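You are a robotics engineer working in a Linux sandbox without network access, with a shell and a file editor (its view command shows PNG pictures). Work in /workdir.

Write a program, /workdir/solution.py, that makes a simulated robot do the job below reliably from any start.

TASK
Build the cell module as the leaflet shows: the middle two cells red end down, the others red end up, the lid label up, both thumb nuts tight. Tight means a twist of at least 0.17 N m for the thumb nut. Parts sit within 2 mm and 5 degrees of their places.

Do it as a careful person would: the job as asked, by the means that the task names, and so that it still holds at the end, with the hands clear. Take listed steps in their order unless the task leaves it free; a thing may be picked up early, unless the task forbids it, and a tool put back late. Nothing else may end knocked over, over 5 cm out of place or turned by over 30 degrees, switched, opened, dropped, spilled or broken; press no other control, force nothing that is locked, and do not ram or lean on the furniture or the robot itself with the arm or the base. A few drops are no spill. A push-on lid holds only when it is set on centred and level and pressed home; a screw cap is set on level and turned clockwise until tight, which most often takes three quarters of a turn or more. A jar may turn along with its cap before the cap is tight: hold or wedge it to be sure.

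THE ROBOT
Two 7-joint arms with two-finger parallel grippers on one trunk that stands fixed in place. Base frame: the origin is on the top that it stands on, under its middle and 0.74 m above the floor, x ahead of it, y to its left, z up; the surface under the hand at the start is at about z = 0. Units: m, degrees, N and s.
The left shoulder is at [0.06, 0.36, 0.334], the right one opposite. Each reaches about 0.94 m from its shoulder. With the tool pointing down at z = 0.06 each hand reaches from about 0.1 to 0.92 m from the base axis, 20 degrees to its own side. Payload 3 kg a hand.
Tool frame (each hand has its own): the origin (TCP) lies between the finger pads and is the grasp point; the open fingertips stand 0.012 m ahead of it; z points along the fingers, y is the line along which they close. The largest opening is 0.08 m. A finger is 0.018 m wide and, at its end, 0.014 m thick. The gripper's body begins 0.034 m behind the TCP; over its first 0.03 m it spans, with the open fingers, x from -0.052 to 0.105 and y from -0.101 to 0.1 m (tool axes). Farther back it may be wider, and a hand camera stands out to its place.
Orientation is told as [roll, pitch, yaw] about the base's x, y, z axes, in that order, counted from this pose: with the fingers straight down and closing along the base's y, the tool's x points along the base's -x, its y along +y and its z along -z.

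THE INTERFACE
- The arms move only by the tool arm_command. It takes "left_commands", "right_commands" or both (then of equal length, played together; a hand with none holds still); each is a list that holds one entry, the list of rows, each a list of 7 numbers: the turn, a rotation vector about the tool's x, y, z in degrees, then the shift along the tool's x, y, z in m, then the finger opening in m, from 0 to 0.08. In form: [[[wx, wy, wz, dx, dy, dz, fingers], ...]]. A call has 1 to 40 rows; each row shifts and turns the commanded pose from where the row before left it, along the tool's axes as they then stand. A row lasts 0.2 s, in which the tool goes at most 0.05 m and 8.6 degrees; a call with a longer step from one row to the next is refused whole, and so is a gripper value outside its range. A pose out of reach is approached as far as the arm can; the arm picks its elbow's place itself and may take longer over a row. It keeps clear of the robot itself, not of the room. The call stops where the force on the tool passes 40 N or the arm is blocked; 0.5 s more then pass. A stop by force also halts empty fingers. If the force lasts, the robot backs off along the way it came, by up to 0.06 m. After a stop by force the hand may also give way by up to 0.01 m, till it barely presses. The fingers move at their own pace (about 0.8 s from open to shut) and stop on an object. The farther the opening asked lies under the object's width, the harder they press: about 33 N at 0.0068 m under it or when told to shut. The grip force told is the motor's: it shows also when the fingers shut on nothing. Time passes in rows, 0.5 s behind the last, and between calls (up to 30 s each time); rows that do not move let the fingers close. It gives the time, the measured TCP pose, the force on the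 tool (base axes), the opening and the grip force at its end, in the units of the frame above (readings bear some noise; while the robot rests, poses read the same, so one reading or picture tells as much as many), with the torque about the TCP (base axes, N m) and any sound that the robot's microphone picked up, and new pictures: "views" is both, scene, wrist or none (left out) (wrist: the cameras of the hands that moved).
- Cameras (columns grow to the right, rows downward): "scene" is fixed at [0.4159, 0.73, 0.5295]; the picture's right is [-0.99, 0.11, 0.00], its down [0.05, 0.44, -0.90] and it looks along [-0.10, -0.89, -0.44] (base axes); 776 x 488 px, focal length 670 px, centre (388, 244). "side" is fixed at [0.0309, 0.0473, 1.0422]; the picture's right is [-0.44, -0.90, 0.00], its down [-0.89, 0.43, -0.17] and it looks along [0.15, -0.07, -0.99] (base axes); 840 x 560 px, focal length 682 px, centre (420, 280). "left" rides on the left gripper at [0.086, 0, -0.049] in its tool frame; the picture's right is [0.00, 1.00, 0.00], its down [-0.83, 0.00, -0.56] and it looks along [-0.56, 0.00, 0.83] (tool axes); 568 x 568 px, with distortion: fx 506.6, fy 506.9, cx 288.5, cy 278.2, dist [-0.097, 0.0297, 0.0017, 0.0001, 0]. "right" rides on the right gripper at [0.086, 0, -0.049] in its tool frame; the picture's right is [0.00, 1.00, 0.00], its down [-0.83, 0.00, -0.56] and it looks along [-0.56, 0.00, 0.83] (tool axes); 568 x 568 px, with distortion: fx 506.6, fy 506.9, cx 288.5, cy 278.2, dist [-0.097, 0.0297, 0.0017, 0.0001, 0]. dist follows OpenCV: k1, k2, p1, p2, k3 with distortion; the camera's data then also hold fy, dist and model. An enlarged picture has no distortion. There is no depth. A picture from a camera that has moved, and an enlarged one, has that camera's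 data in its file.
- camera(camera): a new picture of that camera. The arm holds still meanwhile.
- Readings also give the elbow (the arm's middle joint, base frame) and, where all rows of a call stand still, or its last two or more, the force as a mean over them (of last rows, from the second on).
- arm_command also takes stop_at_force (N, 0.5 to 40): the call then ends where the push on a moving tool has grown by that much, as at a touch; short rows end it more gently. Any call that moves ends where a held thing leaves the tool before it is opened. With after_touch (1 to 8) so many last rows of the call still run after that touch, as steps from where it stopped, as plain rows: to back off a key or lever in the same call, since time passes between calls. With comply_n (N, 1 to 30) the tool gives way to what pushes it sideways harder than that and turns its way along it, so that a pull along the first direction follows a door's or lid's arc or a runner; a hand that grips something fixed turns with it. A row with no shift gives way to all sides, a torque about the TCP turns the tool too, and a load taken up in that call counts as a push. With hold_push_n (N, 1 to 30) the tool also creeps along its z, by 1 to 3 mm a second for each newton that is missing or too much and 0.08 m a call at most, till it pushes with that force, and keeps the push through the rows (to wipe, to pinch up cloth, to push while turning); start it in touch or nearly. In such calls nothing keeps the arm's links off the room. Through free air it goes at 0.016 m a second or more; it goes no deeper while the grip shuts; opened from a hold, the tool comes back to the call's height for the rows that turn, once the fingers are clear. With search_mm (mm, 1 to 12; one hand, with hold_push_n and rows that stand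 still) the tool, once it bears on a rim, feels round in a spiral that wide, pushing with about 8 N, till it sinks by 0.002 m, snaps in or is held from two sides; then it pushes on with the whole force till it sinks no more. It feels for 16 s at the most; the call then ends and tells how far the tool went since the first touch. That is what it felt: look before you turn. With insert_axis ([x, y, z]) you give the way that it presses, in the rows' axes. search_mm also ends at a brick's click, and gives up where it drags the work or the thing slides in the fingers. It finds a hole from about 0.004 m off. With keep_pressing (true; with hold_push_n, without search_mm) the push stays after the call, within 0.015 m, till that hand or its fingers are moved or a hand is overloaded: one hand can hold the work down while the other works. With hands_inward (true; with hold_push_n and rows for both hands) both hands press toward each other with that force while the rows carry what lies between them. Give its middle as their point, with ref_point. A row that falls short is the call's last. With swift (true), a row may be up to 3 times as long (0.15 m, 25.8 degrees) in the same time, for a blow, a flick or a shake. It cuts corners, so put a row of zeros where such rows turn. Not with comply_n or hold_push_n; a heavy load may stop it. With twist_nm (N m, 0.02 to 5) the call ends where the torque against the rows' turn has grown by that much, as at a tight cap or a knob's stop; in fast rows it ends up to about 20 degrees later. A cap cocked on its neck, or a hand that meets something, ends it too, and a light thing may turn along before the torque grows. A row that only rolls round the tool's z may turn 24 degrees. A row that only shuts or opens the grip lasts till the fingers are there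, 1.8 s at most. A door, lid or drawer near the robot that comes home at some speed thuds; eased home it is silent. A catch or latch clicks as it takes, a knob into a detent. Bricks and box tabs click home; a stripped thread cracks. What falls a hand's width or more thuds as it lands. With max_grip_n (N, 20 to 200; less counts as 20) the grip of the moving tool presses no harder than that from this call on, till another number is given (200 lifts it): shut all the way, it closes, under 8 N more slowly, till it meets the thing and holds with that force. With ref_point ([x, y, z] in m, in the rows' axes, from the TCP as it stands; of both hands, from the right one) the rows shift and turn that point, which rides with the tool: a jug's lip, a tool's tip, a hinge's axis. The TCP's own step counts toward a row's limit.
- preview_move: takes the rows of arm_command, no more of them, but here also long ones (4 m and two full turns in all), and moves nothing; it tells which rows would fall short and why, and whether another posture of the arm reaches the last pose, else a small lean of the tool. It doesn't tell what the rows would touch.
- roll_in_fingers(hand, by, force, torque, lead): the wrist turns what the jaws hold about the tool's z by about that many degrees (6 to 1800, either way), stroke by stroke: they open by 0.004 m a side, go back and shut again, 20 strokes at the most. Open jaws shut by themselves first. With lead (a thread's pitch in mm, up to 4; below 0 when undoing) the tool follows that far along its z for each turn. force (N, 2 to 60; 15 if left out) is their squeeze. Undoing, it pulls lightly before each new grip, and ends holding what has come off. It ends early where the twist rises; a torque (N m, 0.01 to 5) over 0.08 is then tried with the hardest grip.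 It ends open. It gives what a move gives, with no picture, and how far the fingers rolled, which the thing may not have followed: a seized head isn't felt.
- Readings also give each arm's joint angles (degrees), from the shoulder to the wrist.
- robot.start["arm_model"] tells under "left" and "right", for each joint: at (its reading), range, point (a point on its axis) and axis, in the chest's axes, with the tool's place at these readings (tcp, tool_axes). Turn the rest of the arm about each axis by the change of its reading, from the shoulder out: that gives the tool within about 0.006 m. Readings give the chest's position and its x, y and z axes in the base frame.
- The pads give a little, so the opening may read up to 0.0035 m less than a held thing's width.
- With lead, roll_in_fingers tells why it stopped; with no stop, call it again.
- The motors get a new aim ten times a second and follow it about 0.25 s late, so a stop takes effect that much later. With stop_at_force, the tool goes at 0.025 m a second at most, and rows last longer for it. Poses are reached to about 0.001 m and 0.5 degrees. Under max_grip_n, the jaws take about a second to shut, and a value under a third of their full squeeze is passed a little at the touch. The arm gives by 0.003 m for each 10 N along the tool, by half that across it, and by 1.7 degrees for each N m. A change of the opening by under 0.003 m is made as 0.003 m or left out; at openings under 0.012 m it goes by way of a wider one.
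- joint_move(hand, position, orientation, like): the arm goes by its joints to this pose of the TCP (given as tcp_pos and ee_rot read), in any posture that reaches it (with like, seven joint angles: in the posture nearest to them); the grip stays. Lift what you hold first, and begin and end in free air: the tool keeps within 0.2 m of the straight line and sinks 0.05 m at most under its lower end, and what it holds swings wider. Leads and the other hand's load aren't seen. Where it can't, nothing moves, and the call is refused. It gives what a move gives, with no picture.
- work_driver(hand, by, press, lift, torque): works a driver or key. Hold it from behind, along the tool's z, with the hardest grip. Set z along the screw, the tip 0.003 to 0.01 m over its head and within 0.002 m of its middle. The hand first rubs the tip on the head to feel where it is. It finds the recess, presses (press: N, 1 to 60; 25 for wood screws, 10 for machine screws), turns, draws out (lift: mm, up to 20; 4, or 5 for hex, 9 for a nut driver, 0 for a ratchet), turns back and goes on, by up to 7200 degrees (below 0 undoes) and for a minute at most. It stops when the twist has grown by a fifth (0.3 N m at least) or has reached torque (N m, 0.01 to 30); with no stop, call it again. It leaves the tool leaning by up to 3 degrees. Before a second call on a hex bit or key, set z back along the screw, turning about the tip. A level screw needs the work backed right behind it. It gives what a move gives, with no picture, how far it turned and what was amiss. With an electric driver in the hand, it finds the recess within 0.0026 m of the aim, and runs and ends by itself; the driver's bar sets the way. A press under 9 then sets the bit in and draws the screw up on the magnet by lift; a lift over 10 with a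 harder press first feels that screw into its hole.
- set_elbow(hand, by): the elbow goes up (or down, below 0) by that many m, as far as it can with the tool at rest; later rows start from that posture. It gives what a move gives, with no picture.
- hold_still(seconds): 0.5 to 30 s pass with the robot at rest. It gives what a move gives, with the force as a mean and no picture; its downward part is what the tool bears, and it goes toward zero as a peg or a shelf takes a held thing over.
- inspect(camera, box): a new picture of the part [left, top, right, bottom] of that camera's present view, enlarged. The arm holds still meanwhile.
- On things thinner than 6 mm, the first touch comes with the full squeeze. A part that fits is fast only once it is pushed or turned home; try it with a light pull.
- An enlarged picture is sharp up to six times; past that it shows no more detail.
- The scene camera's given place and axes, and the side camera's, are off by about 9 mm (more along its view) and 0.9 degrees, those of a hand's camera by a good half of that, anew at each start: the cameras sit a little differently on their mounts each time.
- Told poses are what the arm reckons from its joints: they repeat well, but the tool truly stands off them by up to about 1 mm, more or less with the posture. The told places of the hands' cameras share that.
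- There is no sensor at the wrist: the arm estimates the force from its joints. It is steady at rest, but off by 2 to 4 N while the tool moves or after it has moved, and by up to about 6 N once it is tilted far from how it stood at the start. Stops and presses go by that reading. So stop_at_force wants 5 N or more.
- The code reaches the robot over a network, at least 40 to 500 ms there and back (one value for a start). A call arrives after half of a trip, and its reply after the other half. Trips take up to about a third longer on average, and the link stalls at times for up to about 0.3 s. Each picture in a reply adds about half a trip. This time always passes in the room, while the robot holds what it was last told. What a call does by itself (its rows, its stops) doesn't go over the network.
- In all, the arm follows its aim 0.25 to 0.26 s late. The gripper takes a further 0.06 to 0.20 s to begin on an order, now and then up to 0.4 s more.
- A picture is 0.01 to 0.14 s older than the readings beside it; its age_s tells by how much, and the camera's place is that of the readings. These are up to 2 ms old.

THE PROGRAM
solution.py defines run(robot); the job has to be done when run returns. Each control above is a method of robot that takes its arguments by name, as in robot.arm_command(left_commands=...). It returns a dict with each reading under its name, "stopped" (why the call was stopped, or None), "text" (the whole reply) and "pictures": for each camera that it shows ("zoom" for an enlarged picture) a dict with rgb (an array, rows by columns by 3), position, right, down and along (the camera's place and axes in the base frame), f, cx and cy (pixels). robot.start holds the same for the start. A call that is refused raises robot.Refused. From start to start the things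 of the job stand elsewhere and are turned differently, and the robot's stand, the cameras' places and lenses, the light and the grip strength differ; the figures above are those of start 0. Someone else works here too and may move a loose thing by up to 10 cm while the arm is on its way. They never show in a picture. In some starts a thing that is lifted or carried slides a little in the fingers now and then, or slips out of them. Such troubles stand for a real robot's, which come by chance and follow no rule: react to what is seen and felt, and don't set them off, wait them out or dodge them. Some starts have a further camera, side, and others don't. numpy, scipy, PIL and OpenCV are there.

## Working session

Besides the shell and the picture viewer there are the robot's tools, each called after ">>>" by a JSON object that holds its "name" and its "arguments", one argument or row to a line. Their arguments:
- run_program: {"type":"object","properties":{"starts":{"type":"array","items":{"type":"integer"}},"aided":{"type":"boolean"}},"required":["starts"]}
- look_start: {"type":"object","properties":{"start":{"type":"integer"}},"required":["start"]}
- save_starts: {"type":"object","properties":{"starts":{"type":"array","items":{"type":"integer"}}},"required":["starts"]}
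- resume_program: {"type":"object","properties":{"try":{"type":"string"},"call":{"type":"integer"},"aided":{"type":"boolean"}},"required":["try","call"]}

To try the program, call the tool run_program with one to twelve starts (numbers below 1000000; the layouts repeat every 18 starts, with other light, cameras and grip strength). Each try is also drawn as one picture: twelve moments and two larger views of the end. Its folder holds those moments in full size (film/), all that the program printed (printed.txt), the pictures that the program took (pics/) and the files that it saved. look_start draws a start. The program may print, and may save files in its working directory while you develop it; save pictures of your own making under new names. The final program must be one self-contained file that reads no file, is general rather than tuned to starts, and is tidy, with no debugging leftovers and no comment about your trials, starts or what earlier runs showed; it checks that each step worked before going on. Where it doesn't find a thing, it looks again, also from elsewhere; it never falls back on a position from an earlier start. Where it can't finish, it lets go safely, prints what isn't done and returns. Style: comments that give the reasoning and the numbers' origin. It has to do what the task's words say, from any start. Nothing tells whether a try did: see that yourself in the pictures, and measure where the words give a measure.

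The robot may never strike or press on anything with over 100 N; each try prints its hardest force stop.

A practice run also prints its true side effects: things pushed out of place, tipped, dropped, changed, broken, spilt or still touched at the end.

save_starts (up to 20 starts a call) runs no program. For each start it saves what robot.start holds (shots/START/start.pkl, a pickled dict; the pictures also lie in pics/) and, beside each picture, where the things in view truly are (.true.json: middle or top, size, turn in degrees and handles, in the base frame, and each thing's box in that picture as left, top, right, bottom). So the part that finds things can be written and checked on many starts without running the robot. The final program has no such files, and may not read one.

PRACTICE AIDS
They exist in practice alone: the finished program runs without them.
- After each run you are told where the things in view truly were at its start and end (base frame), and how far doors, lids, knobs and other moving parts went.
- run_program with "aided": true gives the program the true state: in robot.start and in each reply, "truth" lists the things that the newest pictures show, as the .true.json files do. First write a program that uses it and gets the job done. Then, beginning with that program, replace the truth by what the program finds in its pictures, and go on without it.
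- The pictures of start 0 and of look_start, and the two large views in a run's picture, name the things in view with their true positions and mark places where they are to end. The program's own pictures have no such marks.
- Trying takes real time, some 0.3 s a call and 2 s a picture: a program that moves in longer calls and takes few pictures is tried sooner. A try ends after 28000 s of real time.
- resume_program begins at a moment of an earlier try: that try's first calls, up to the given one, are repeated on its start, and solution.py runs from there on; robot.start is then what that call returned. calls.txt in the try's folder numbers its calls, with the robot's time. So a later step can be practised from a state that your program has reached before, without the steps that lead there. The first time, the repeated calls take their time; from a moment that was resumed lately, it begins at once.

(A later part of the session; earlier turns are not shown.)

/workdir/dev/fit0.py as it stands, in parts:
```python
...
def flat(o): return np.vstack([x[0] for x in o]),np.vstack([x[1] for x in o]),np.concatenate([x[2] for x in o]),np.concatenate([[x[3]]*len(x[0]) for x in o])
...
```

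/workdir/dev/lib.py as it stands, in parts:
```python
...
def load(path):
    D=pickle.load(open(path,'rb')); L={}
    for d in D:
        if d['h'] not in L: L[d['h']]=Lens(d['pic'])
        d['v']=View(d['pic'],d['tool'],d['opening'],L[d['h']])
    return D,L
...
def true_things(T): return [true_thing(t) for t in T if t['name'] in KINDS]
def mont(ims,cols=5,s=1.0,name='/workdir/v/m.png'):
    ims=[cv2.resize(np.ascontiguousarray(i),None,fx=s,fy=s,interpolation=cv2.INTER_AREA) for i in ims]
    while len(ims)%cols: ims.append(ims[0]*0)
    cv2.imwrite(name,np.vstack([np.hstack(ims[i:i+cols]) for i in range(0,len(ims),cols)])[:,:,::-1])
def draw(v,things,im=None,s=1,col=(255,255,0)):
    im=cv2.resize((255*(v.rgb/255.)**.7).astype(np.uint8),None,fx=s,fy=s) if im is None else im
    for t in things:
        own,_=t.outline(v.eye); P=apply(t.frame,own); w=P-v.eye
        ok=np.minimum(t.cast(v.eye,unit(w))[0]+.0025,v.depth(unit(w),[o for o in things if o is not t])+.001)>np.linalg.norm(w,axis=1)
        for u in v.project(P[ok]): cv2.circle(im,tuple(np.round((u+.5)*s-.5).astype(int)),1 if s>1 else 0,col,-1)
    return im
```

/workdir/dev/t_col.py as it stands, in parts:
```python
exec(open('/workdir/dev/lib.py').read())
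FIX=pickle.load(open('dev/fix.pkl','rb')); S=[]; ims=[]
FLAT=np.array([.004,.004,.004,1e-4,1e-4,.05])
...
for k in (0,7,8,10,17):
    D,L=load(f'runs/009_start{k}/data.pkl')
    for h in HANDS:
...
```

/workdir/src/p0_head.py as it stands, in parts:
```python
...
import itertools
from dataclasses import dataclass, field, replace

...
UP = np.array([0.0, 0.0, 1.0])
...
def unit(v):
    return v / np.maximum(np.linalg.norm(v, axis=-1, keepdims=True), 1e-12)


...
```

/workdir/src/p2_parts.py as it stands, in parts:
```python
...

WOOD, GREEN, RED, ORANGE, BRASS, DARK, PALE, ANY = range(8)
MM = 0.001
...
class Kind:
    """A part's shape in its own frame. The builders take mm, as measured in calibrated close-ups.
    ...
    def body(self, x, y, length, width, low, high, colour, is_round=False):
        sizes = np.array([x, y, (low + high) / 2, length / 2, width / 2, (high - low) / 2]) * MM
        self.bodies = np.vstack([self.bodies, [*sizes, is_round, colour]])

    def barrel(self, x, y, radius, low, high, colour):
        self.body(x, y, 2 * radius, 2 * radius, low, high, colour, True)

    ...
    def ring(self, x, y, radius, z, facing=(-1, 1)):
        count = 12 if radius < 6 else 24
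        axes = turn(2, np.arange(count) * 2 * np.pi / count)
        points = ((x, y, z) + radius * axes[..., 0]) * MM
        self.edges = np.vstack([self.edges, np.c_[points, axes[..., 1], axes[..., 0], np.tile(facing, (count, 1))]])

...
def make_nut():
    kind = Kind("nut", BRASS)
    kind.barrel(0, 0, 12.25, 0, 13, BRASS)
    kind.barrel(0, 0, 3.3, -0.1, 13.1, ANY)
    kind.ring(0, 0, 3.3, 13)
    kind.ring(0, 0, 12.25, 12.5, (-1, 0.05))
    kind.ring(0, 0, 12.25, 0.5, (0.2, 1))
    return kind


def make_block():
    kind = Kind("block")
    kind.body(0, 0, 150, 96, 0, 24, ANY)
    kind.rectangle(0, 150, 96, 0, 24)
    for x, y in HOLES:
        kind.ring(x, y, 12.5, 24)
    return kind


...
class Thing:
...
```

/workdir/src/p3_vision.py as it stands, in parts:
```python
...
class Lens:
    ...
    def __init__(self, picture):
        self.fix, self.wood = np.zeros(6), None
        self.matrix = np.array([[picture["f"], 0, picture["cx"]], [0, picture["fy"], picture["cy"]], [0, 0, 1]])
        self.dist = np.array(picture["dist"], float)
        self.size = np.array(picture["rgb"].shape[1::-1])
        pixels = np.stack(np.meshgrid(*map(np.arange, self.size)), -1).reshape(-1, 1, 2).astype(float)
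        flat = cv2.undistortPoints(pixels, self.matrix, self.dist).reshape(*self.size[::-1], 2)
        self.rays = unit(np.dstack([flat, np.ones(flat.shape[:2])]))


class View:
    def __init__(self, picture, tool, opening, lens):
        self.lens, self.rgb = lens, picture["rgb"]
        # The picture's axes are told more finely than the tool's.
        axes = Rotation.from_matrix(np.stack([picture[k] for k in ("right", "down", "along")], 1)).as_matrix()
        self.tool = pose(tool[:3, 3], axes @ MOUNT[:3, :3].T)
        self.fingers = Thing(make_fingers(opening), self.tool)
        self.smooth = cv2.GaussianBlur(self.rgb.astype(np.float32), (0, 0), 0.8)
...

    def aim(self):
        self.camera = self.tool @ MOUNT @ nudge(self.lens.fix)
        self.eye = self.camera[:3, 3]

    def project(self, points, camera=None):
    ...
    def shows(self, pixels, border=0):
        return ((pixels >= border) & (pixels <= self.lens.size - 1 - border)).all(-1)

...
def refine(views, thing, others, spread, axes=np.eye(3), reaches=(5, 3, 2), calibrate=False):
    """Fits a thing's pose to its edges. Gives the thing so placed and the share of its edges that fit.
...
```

View /workdir/v/m.png

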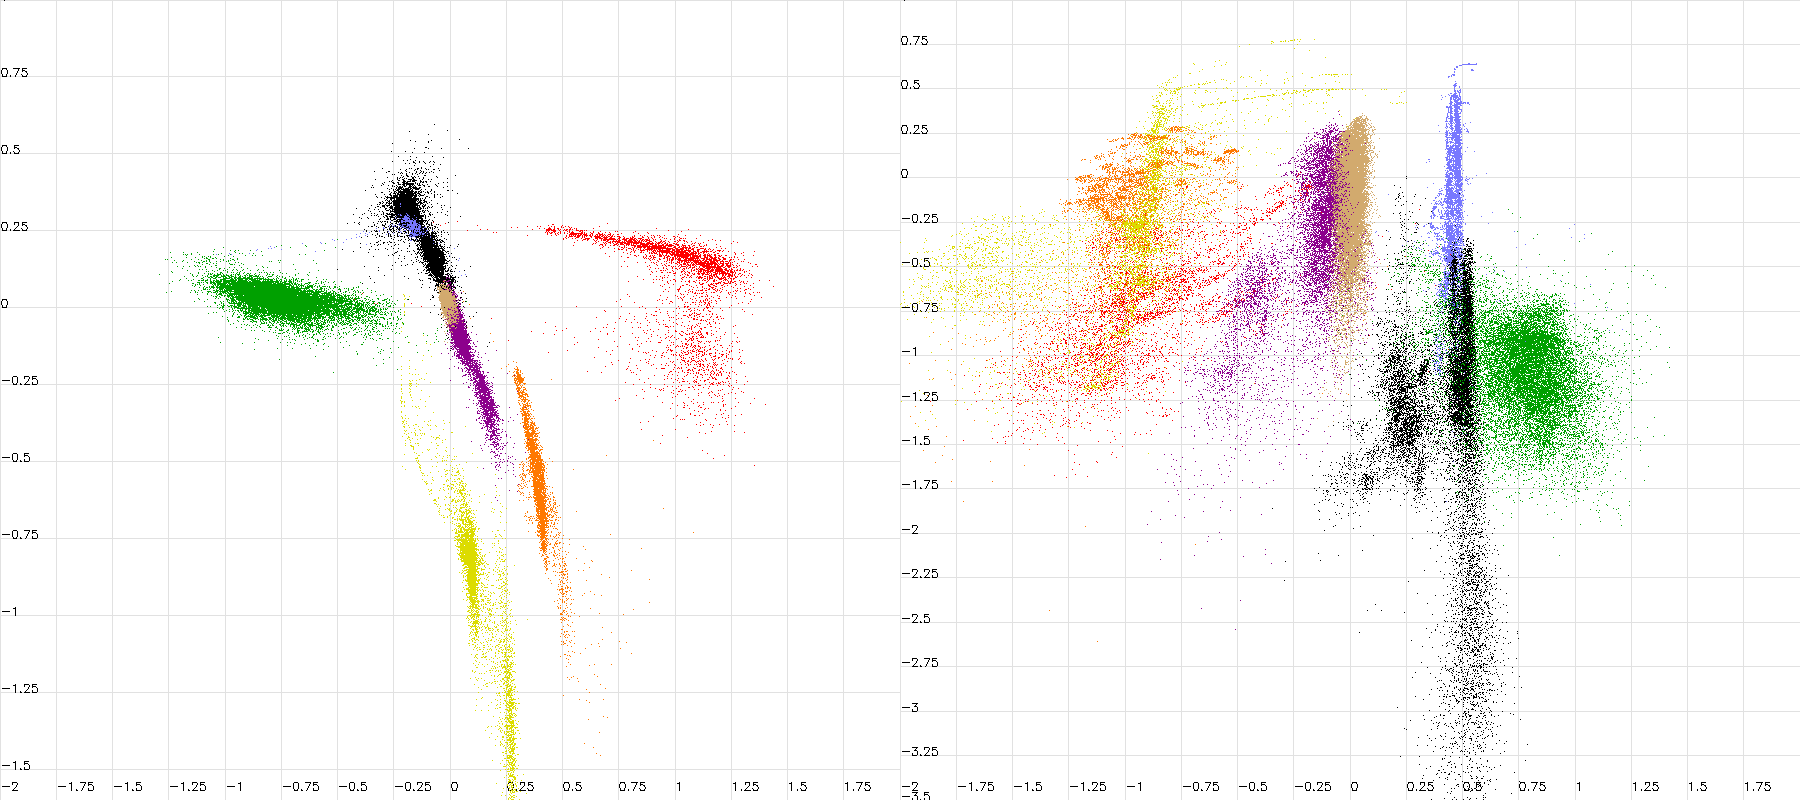

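```bash
cd /workdir && cat > dev/t_zoom.py <<'E'
exec(open('/workdir/dev/lib.py').read())
FIX=pickle.load(open('dev/fix.pkl','rb')); ims=[]
FLAT=np.array([.003,.003,.0003,1e-4,1e-4,.05]); cnt={}
for k in (7,8,17):
    D,L=load(f'runs/009_start{k}/data.pkl')
    for d in D:
        h=d['h']
        if (k,h) not in FIX or d['tag']=='pan': continue
        L[h].fix=FIX[k,h]; v=d['v']; v.aim(); TT=true_things(d['truth'])
        for t in TT:
            n=t.kind.name+('' if t.kind is not CELL else 'up' if t.frame[2,2]>0 else 'dn')
            if t.kind not in(CELL,NUT) or np.linalg.norm(t.place-v.eye)>.22 or not v.shows(v.project(t.place),110) or cnt.get((k,n),0)>=(1 if k==17 and 0 else 2): continue
            cnt[k,n]=cnt.get((k,n),0)+1
            f,s=refine([v],t,[o for o in TT if o is not t],FLAT,reaches=(8,5,3,2))
            S=3 if t.kind is CELL else 5; im=draw(v,[f],s=S); c=((v.project(f.place+UP*(.018 if t.kind is CELL else .006)))*S).astype(int)
            im=cv2.getRectSubPix(im,(310,400),tuple(map(float,c))); cv2.putText(im,'%.2f'%s,(5,20),0,.7,(255,255,255),2); ims.append((n,im))
ims.sort(key=lambda a:a[0]); mont([i for _,i in ims],6)
E
rm -f v/m.png; python3 dev/t_zoom.py
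```

```text
(no output)
```

View /workdir/v/m.png

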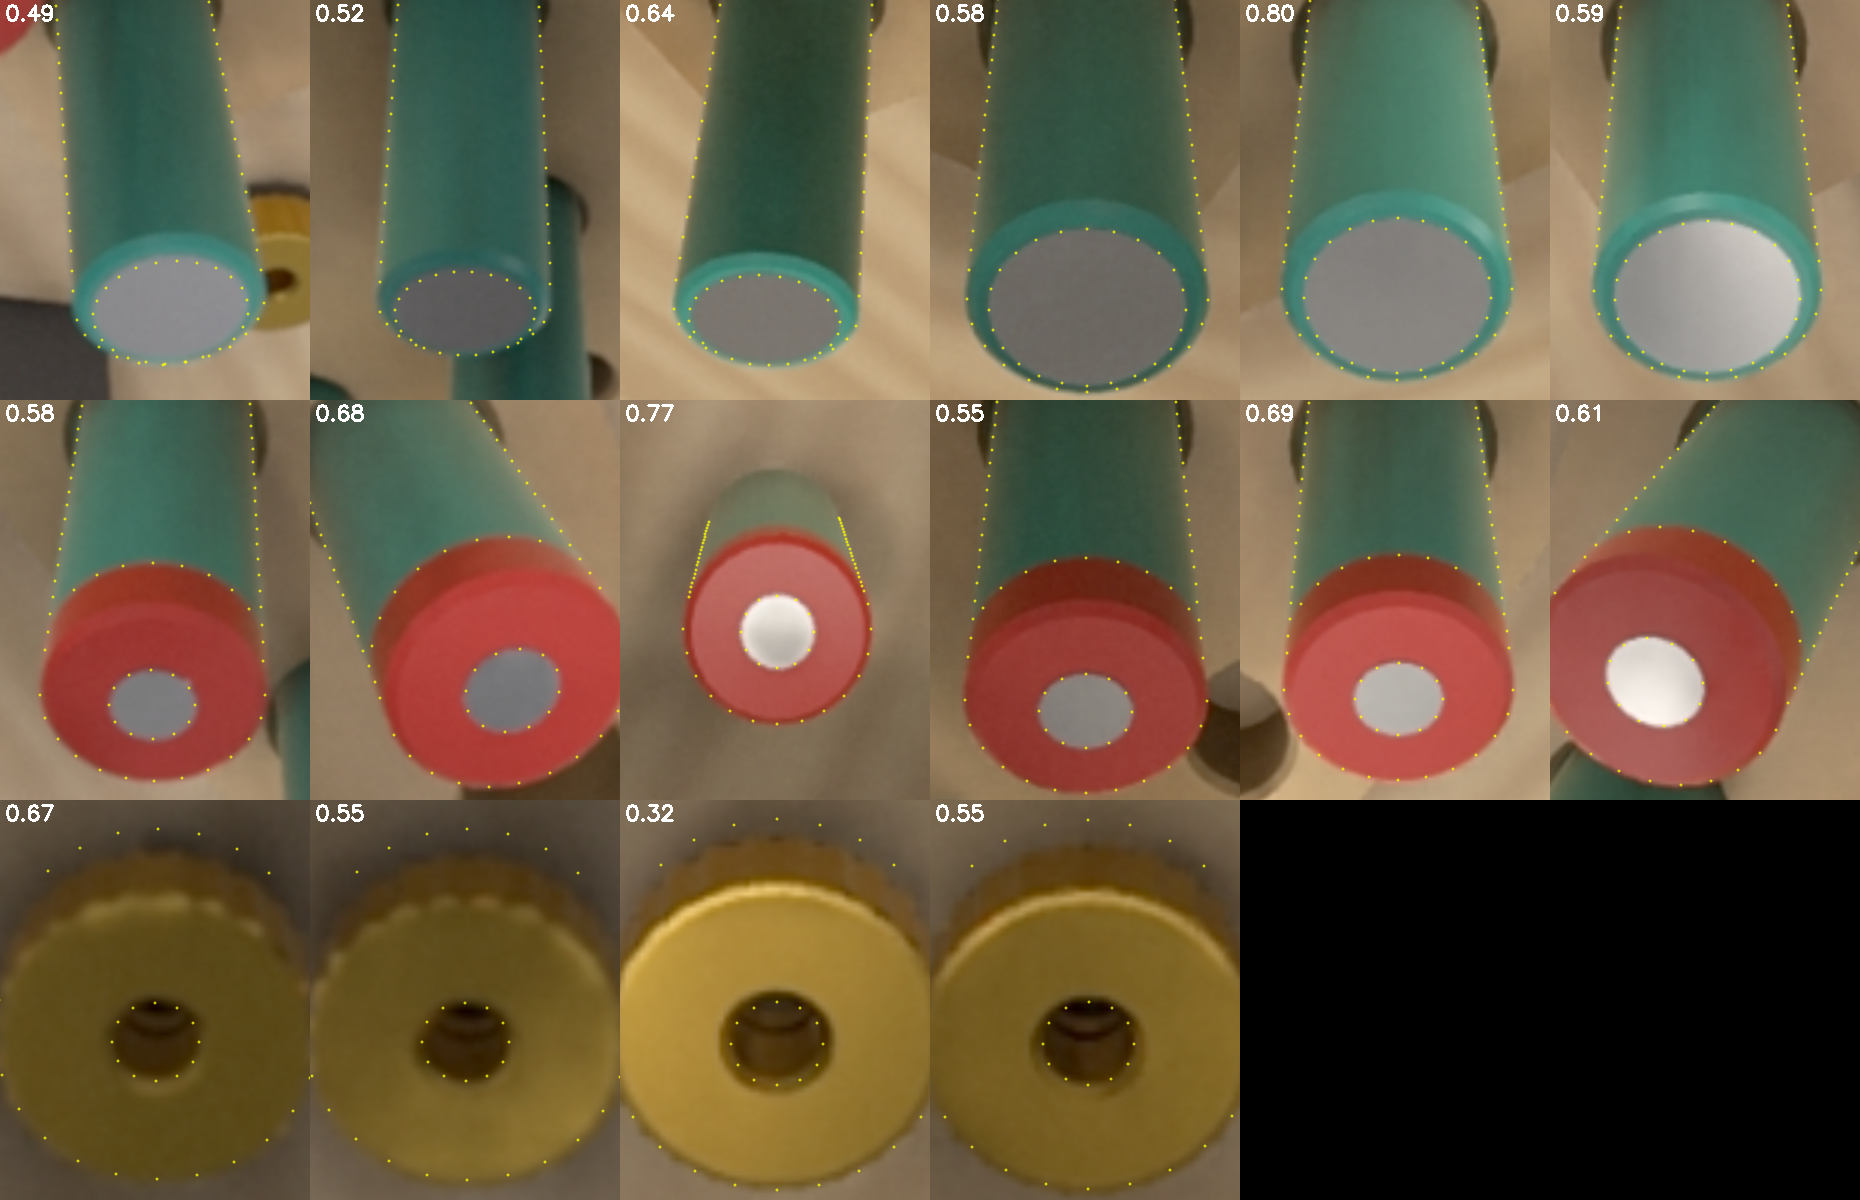

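```bash
cd /workdir && cat > dev/t_nut.py <<'E'
exec(open('/workdir/dev/lib.py').read())
FIX=pickle.load(open('dev/fix.pkl','rb')); ims=[]; obs=[]
for k in (0,7,8,10,17):
    D,L=load(f'runs/009_start{k}/data.pkl')
    for d in D:
        h=d['h']
        if (k,h) not in FIX or d['tag']=='pan': continue
        L[h].fix=FIX[k,h]; v=d['v']; v.aim(); TT=true_things(d['truth'])
        for t in TT:
            if t.kind is NUT and np.linalg.norm(t.place-v.eye)<.33 and v.shows(v.project(t.place),50):
                el=np.degrees(np.arcsin(unit(v.eye-t.place)[2])); obs.append((v,t,[o for o in TT if o is not t]))
                c=v.project(t.place+UP*.006); im=cv2.resize(cv2.getRectSubPix((255*(v.rgb/255.)**.6).astype(np.uint8),(64,64),tuple(map(float,c))),None,fx=4,fy=4,interpolation=cv2.INTER_CUBIC); ims.append((el,im))
ims.sort(key=lambda a:a[0]); mont([i for _,i in ims[:7]],7); print([round(e) for e,_ in ims])
def mk(p):
    kind = Kind("nut", BRASS); kind.barrel(0, 0, 12.25, 3, 13, BRASS)
    kind.ring(0, 0, p[0], 13); kind.ring(0, 0, p[1], p[2], (-1, 0.05)); kind.ring(0, 0, p[3], p[4], (0.2, 1)); kind.ring(0,0,p[5],p[6],(.2,1)); return kind
FLAT=np.array([.003,.003,.0002,1e-4,1e-4,.05])
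def ev(p):
    k=mk(p); return np.mean([refine([v],Thing(k,t.frame),o,FLAT,reaches=(5,3,2))[1] for v,t,o in obs])
p=np.array([3.9,12.2,12.3,12.2,3,12,12.4]); b=ev(p); print(len(obs),b)
for s in(.6,.3,.3,.15):
    for i in range(7):
        for sg in(-1,1):
            q=p.copy(); q[i]+=sg*s; e=ev(q)
            if e>b: p,b=q,e
    print(p,b)
E
rm -f v/m.png; python3 dev/t_nut.py
```

```text
[35, 35, 36, 36, 36, 37, 37, 38, 39, 40, 42, 42, 42, 43, 44, 44, 44, 44, 49, 50, 50, 51, 52, 53, 53, 54, 54, 54, 56, 56, 56, 57, 57, 64, 64, 64, 64, 65, 65, 65, 65, 66, 66, 66]
44 0.5435592953745665
[ 3.9 12.2 12.3 11.6  3.6 12.  12.4] 0.6362886024915452
[ 3.9 12.2 12.6 11.6  3.3 12.3 12.4] 0.6547506270716706
[ 3.9 12.2 12.3 11.6  3.  12.3 12.4] 0.6612383673863822
[ 3.75 12.2  12.3  11.6   3.   12.3  12.25] 0.6677955418954338
```

View /workdir/v/m.png

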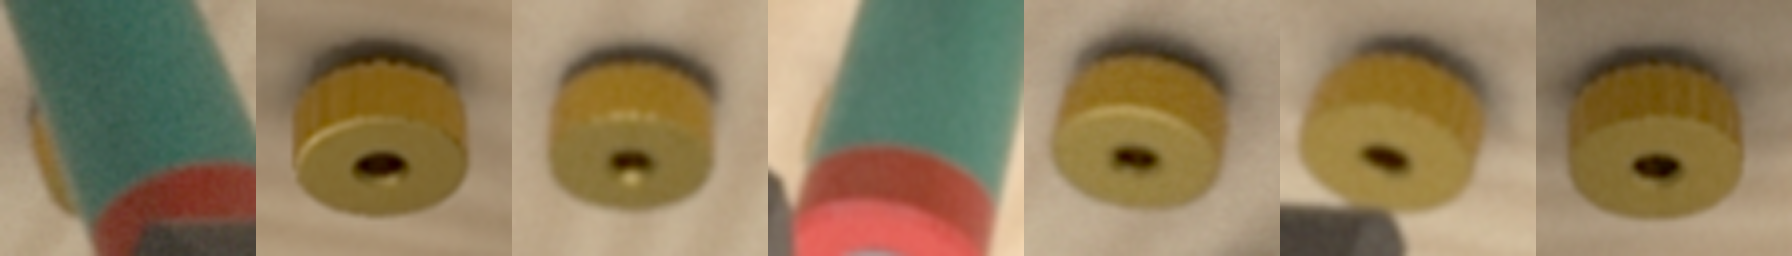

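```bash
cd /workdir && python3 - <<'E'
import re
p='src/p2_parts.py'; s=open(p).read()
s=s.replace("WOOD, GREEN, RED, ORANGE, BRASS, DARK, PALE, ANY = range(8)","WOOD, TAN, GREEN, RED, ORANGE, BRASS, DARK, PALE, ANY = range(9)")
s=s.replace('''    kind.barrel(0, 0, 12.25, 0, 13, BRASS)
    kind.barrel(0, 0, 3.3, -0.1, 13.1, ANY)
    kind.ring(0, 0, 3.3, 13)
    kind.ring(0, 0, 12.25, 12.5, (-1, 0.05))
    kind.ring(0, 0, 12.25, 0.5, (0.2, 1))
''','''    kind.barrel(0, 0, 12.2, 2.7, 13, BRASS)
    kind.barrel(0, 0, 3.8, 0, 13.1, ANY)
    kind.ring(0, 0, 3.8, 13)
    kind.ring(0, 0, 12.2, 12.3)
    kind.ring(0, 0, 11.7, 2.9, (0.2, 1))
''')
s=s.replace('''    kind = Kind("block")
    kind.body(0, 0, 150, 96, 0, 24, ANY)''','''    kind = Kind("block", TAN)
    kind.body(0, 0, 150, 96, 0, 24, TAN)''')
open(p,'w').write(s)
p='src/p3_vision.py'; s=open(p).read()
s=s.replace('''        self.rays = unit(np.dstack([flat, np.ones(flat.shape[:2])]))
''','''        self.rays = unit(np.dstack([flat, np.ones(flat.shape[:2])]))

    def balance(self, views):
        """Takes the table's colour from views that show mostly table: the commonest warm tone."""
        tones = np.log(np.vstack([view.smooth[::6, ::6].reshape(-1, 3) for view in views]) + 4)
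        tones = tones[(tones[:, 0] - tones[:, 2] > 0.25) & (tones[:, 1] > 4)]
        for _ in range(3):
            self.wood = np.median(tones, 0)
            tones = tones[np.ptp(tones - self.wood, axis=1) < 0.12]
''')
s=s.replace('''    def aim(self):
''','''    @cached_property
    def colours(self):
        """Each pixel's colour class. Hues are log ratios against the table's, so light and cast drop out.

        The borders run midway between the clouds that the parts' pixels make in that plane, where
        plain grey lies at (-0.18, 0.28) and the table, lit or in shadow, at (0, 0).
        """
        tones = np.log(self.smooth + 4) - self.lens.wood
        red, blue, light = tones[..., 0] - tones[..., 1], tones[..., 2] - tones[..., 1], tones[..., :2].mean(2)
        aside, cool = red + 0.65 * blue, blue - red
        rules = {RED: aside > 0.35,
                 GREEN: (aside < -0.22) & (red < -0.28),
                 ORANGE: (red > 0.18 - 0.18 * blue) & (blue < -0.1),
                 BRASS: (blue < -0.3 - 1.5 * red) & (blue < -0.1),
                 DARK: (cool > 0.16) & (light < -0.6) | (cool > -0.15) & (light < -1.25),
                 PALE: cool > 0.16,
                 TAN: cv2.medianBlur(cool.astype(np.float32), 5) < -0.07}
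        return np.select(list(rules.values()), list(rules), WOOD).astype(np.uint8)

    def aim(self):
''')
open(p,'w').write(s)
E
sed -i 's/^from dataclasses import dataclass, field, replace/from dataclasses import dataclass, field, replace\nfrom functools import cached_property/' src/p0_head.py
cat >> dev/lib.py <<'E'
PAL=np.array([(200,170,120),(150,90,160),(0,170,0),(255,0,0),(255,130,0),(255,255,0),(0,0,0),(220,220,255),(0,0,255)],np.uint8)
def balanced(path):
    D,L=load(path)
    for h in L: L[h].balance([d['v'] for d in D if d['h']==h and d['tag']=='pan'])
    return D,L
E
cat > dev/t_lab.py <<'E'
exec(open('/workdir/dev/lib.py').read())
ims=[]
for k,idx in((7,(3,5,8,11,16)),(0,(3,5,6,12,17)),(17,(2,3,6,7,8)),(8,(3,4,5,16,20))):
    D,L=balanced(f'runs/009_start{k}/data.pkl'); ims+=[PAL[D[i]['v'].colours] for i in idx]
mont(ims,5,.66)
E
rm -f v/m.png; python3 dev/t_lab.py
```

```text
(no output)
```

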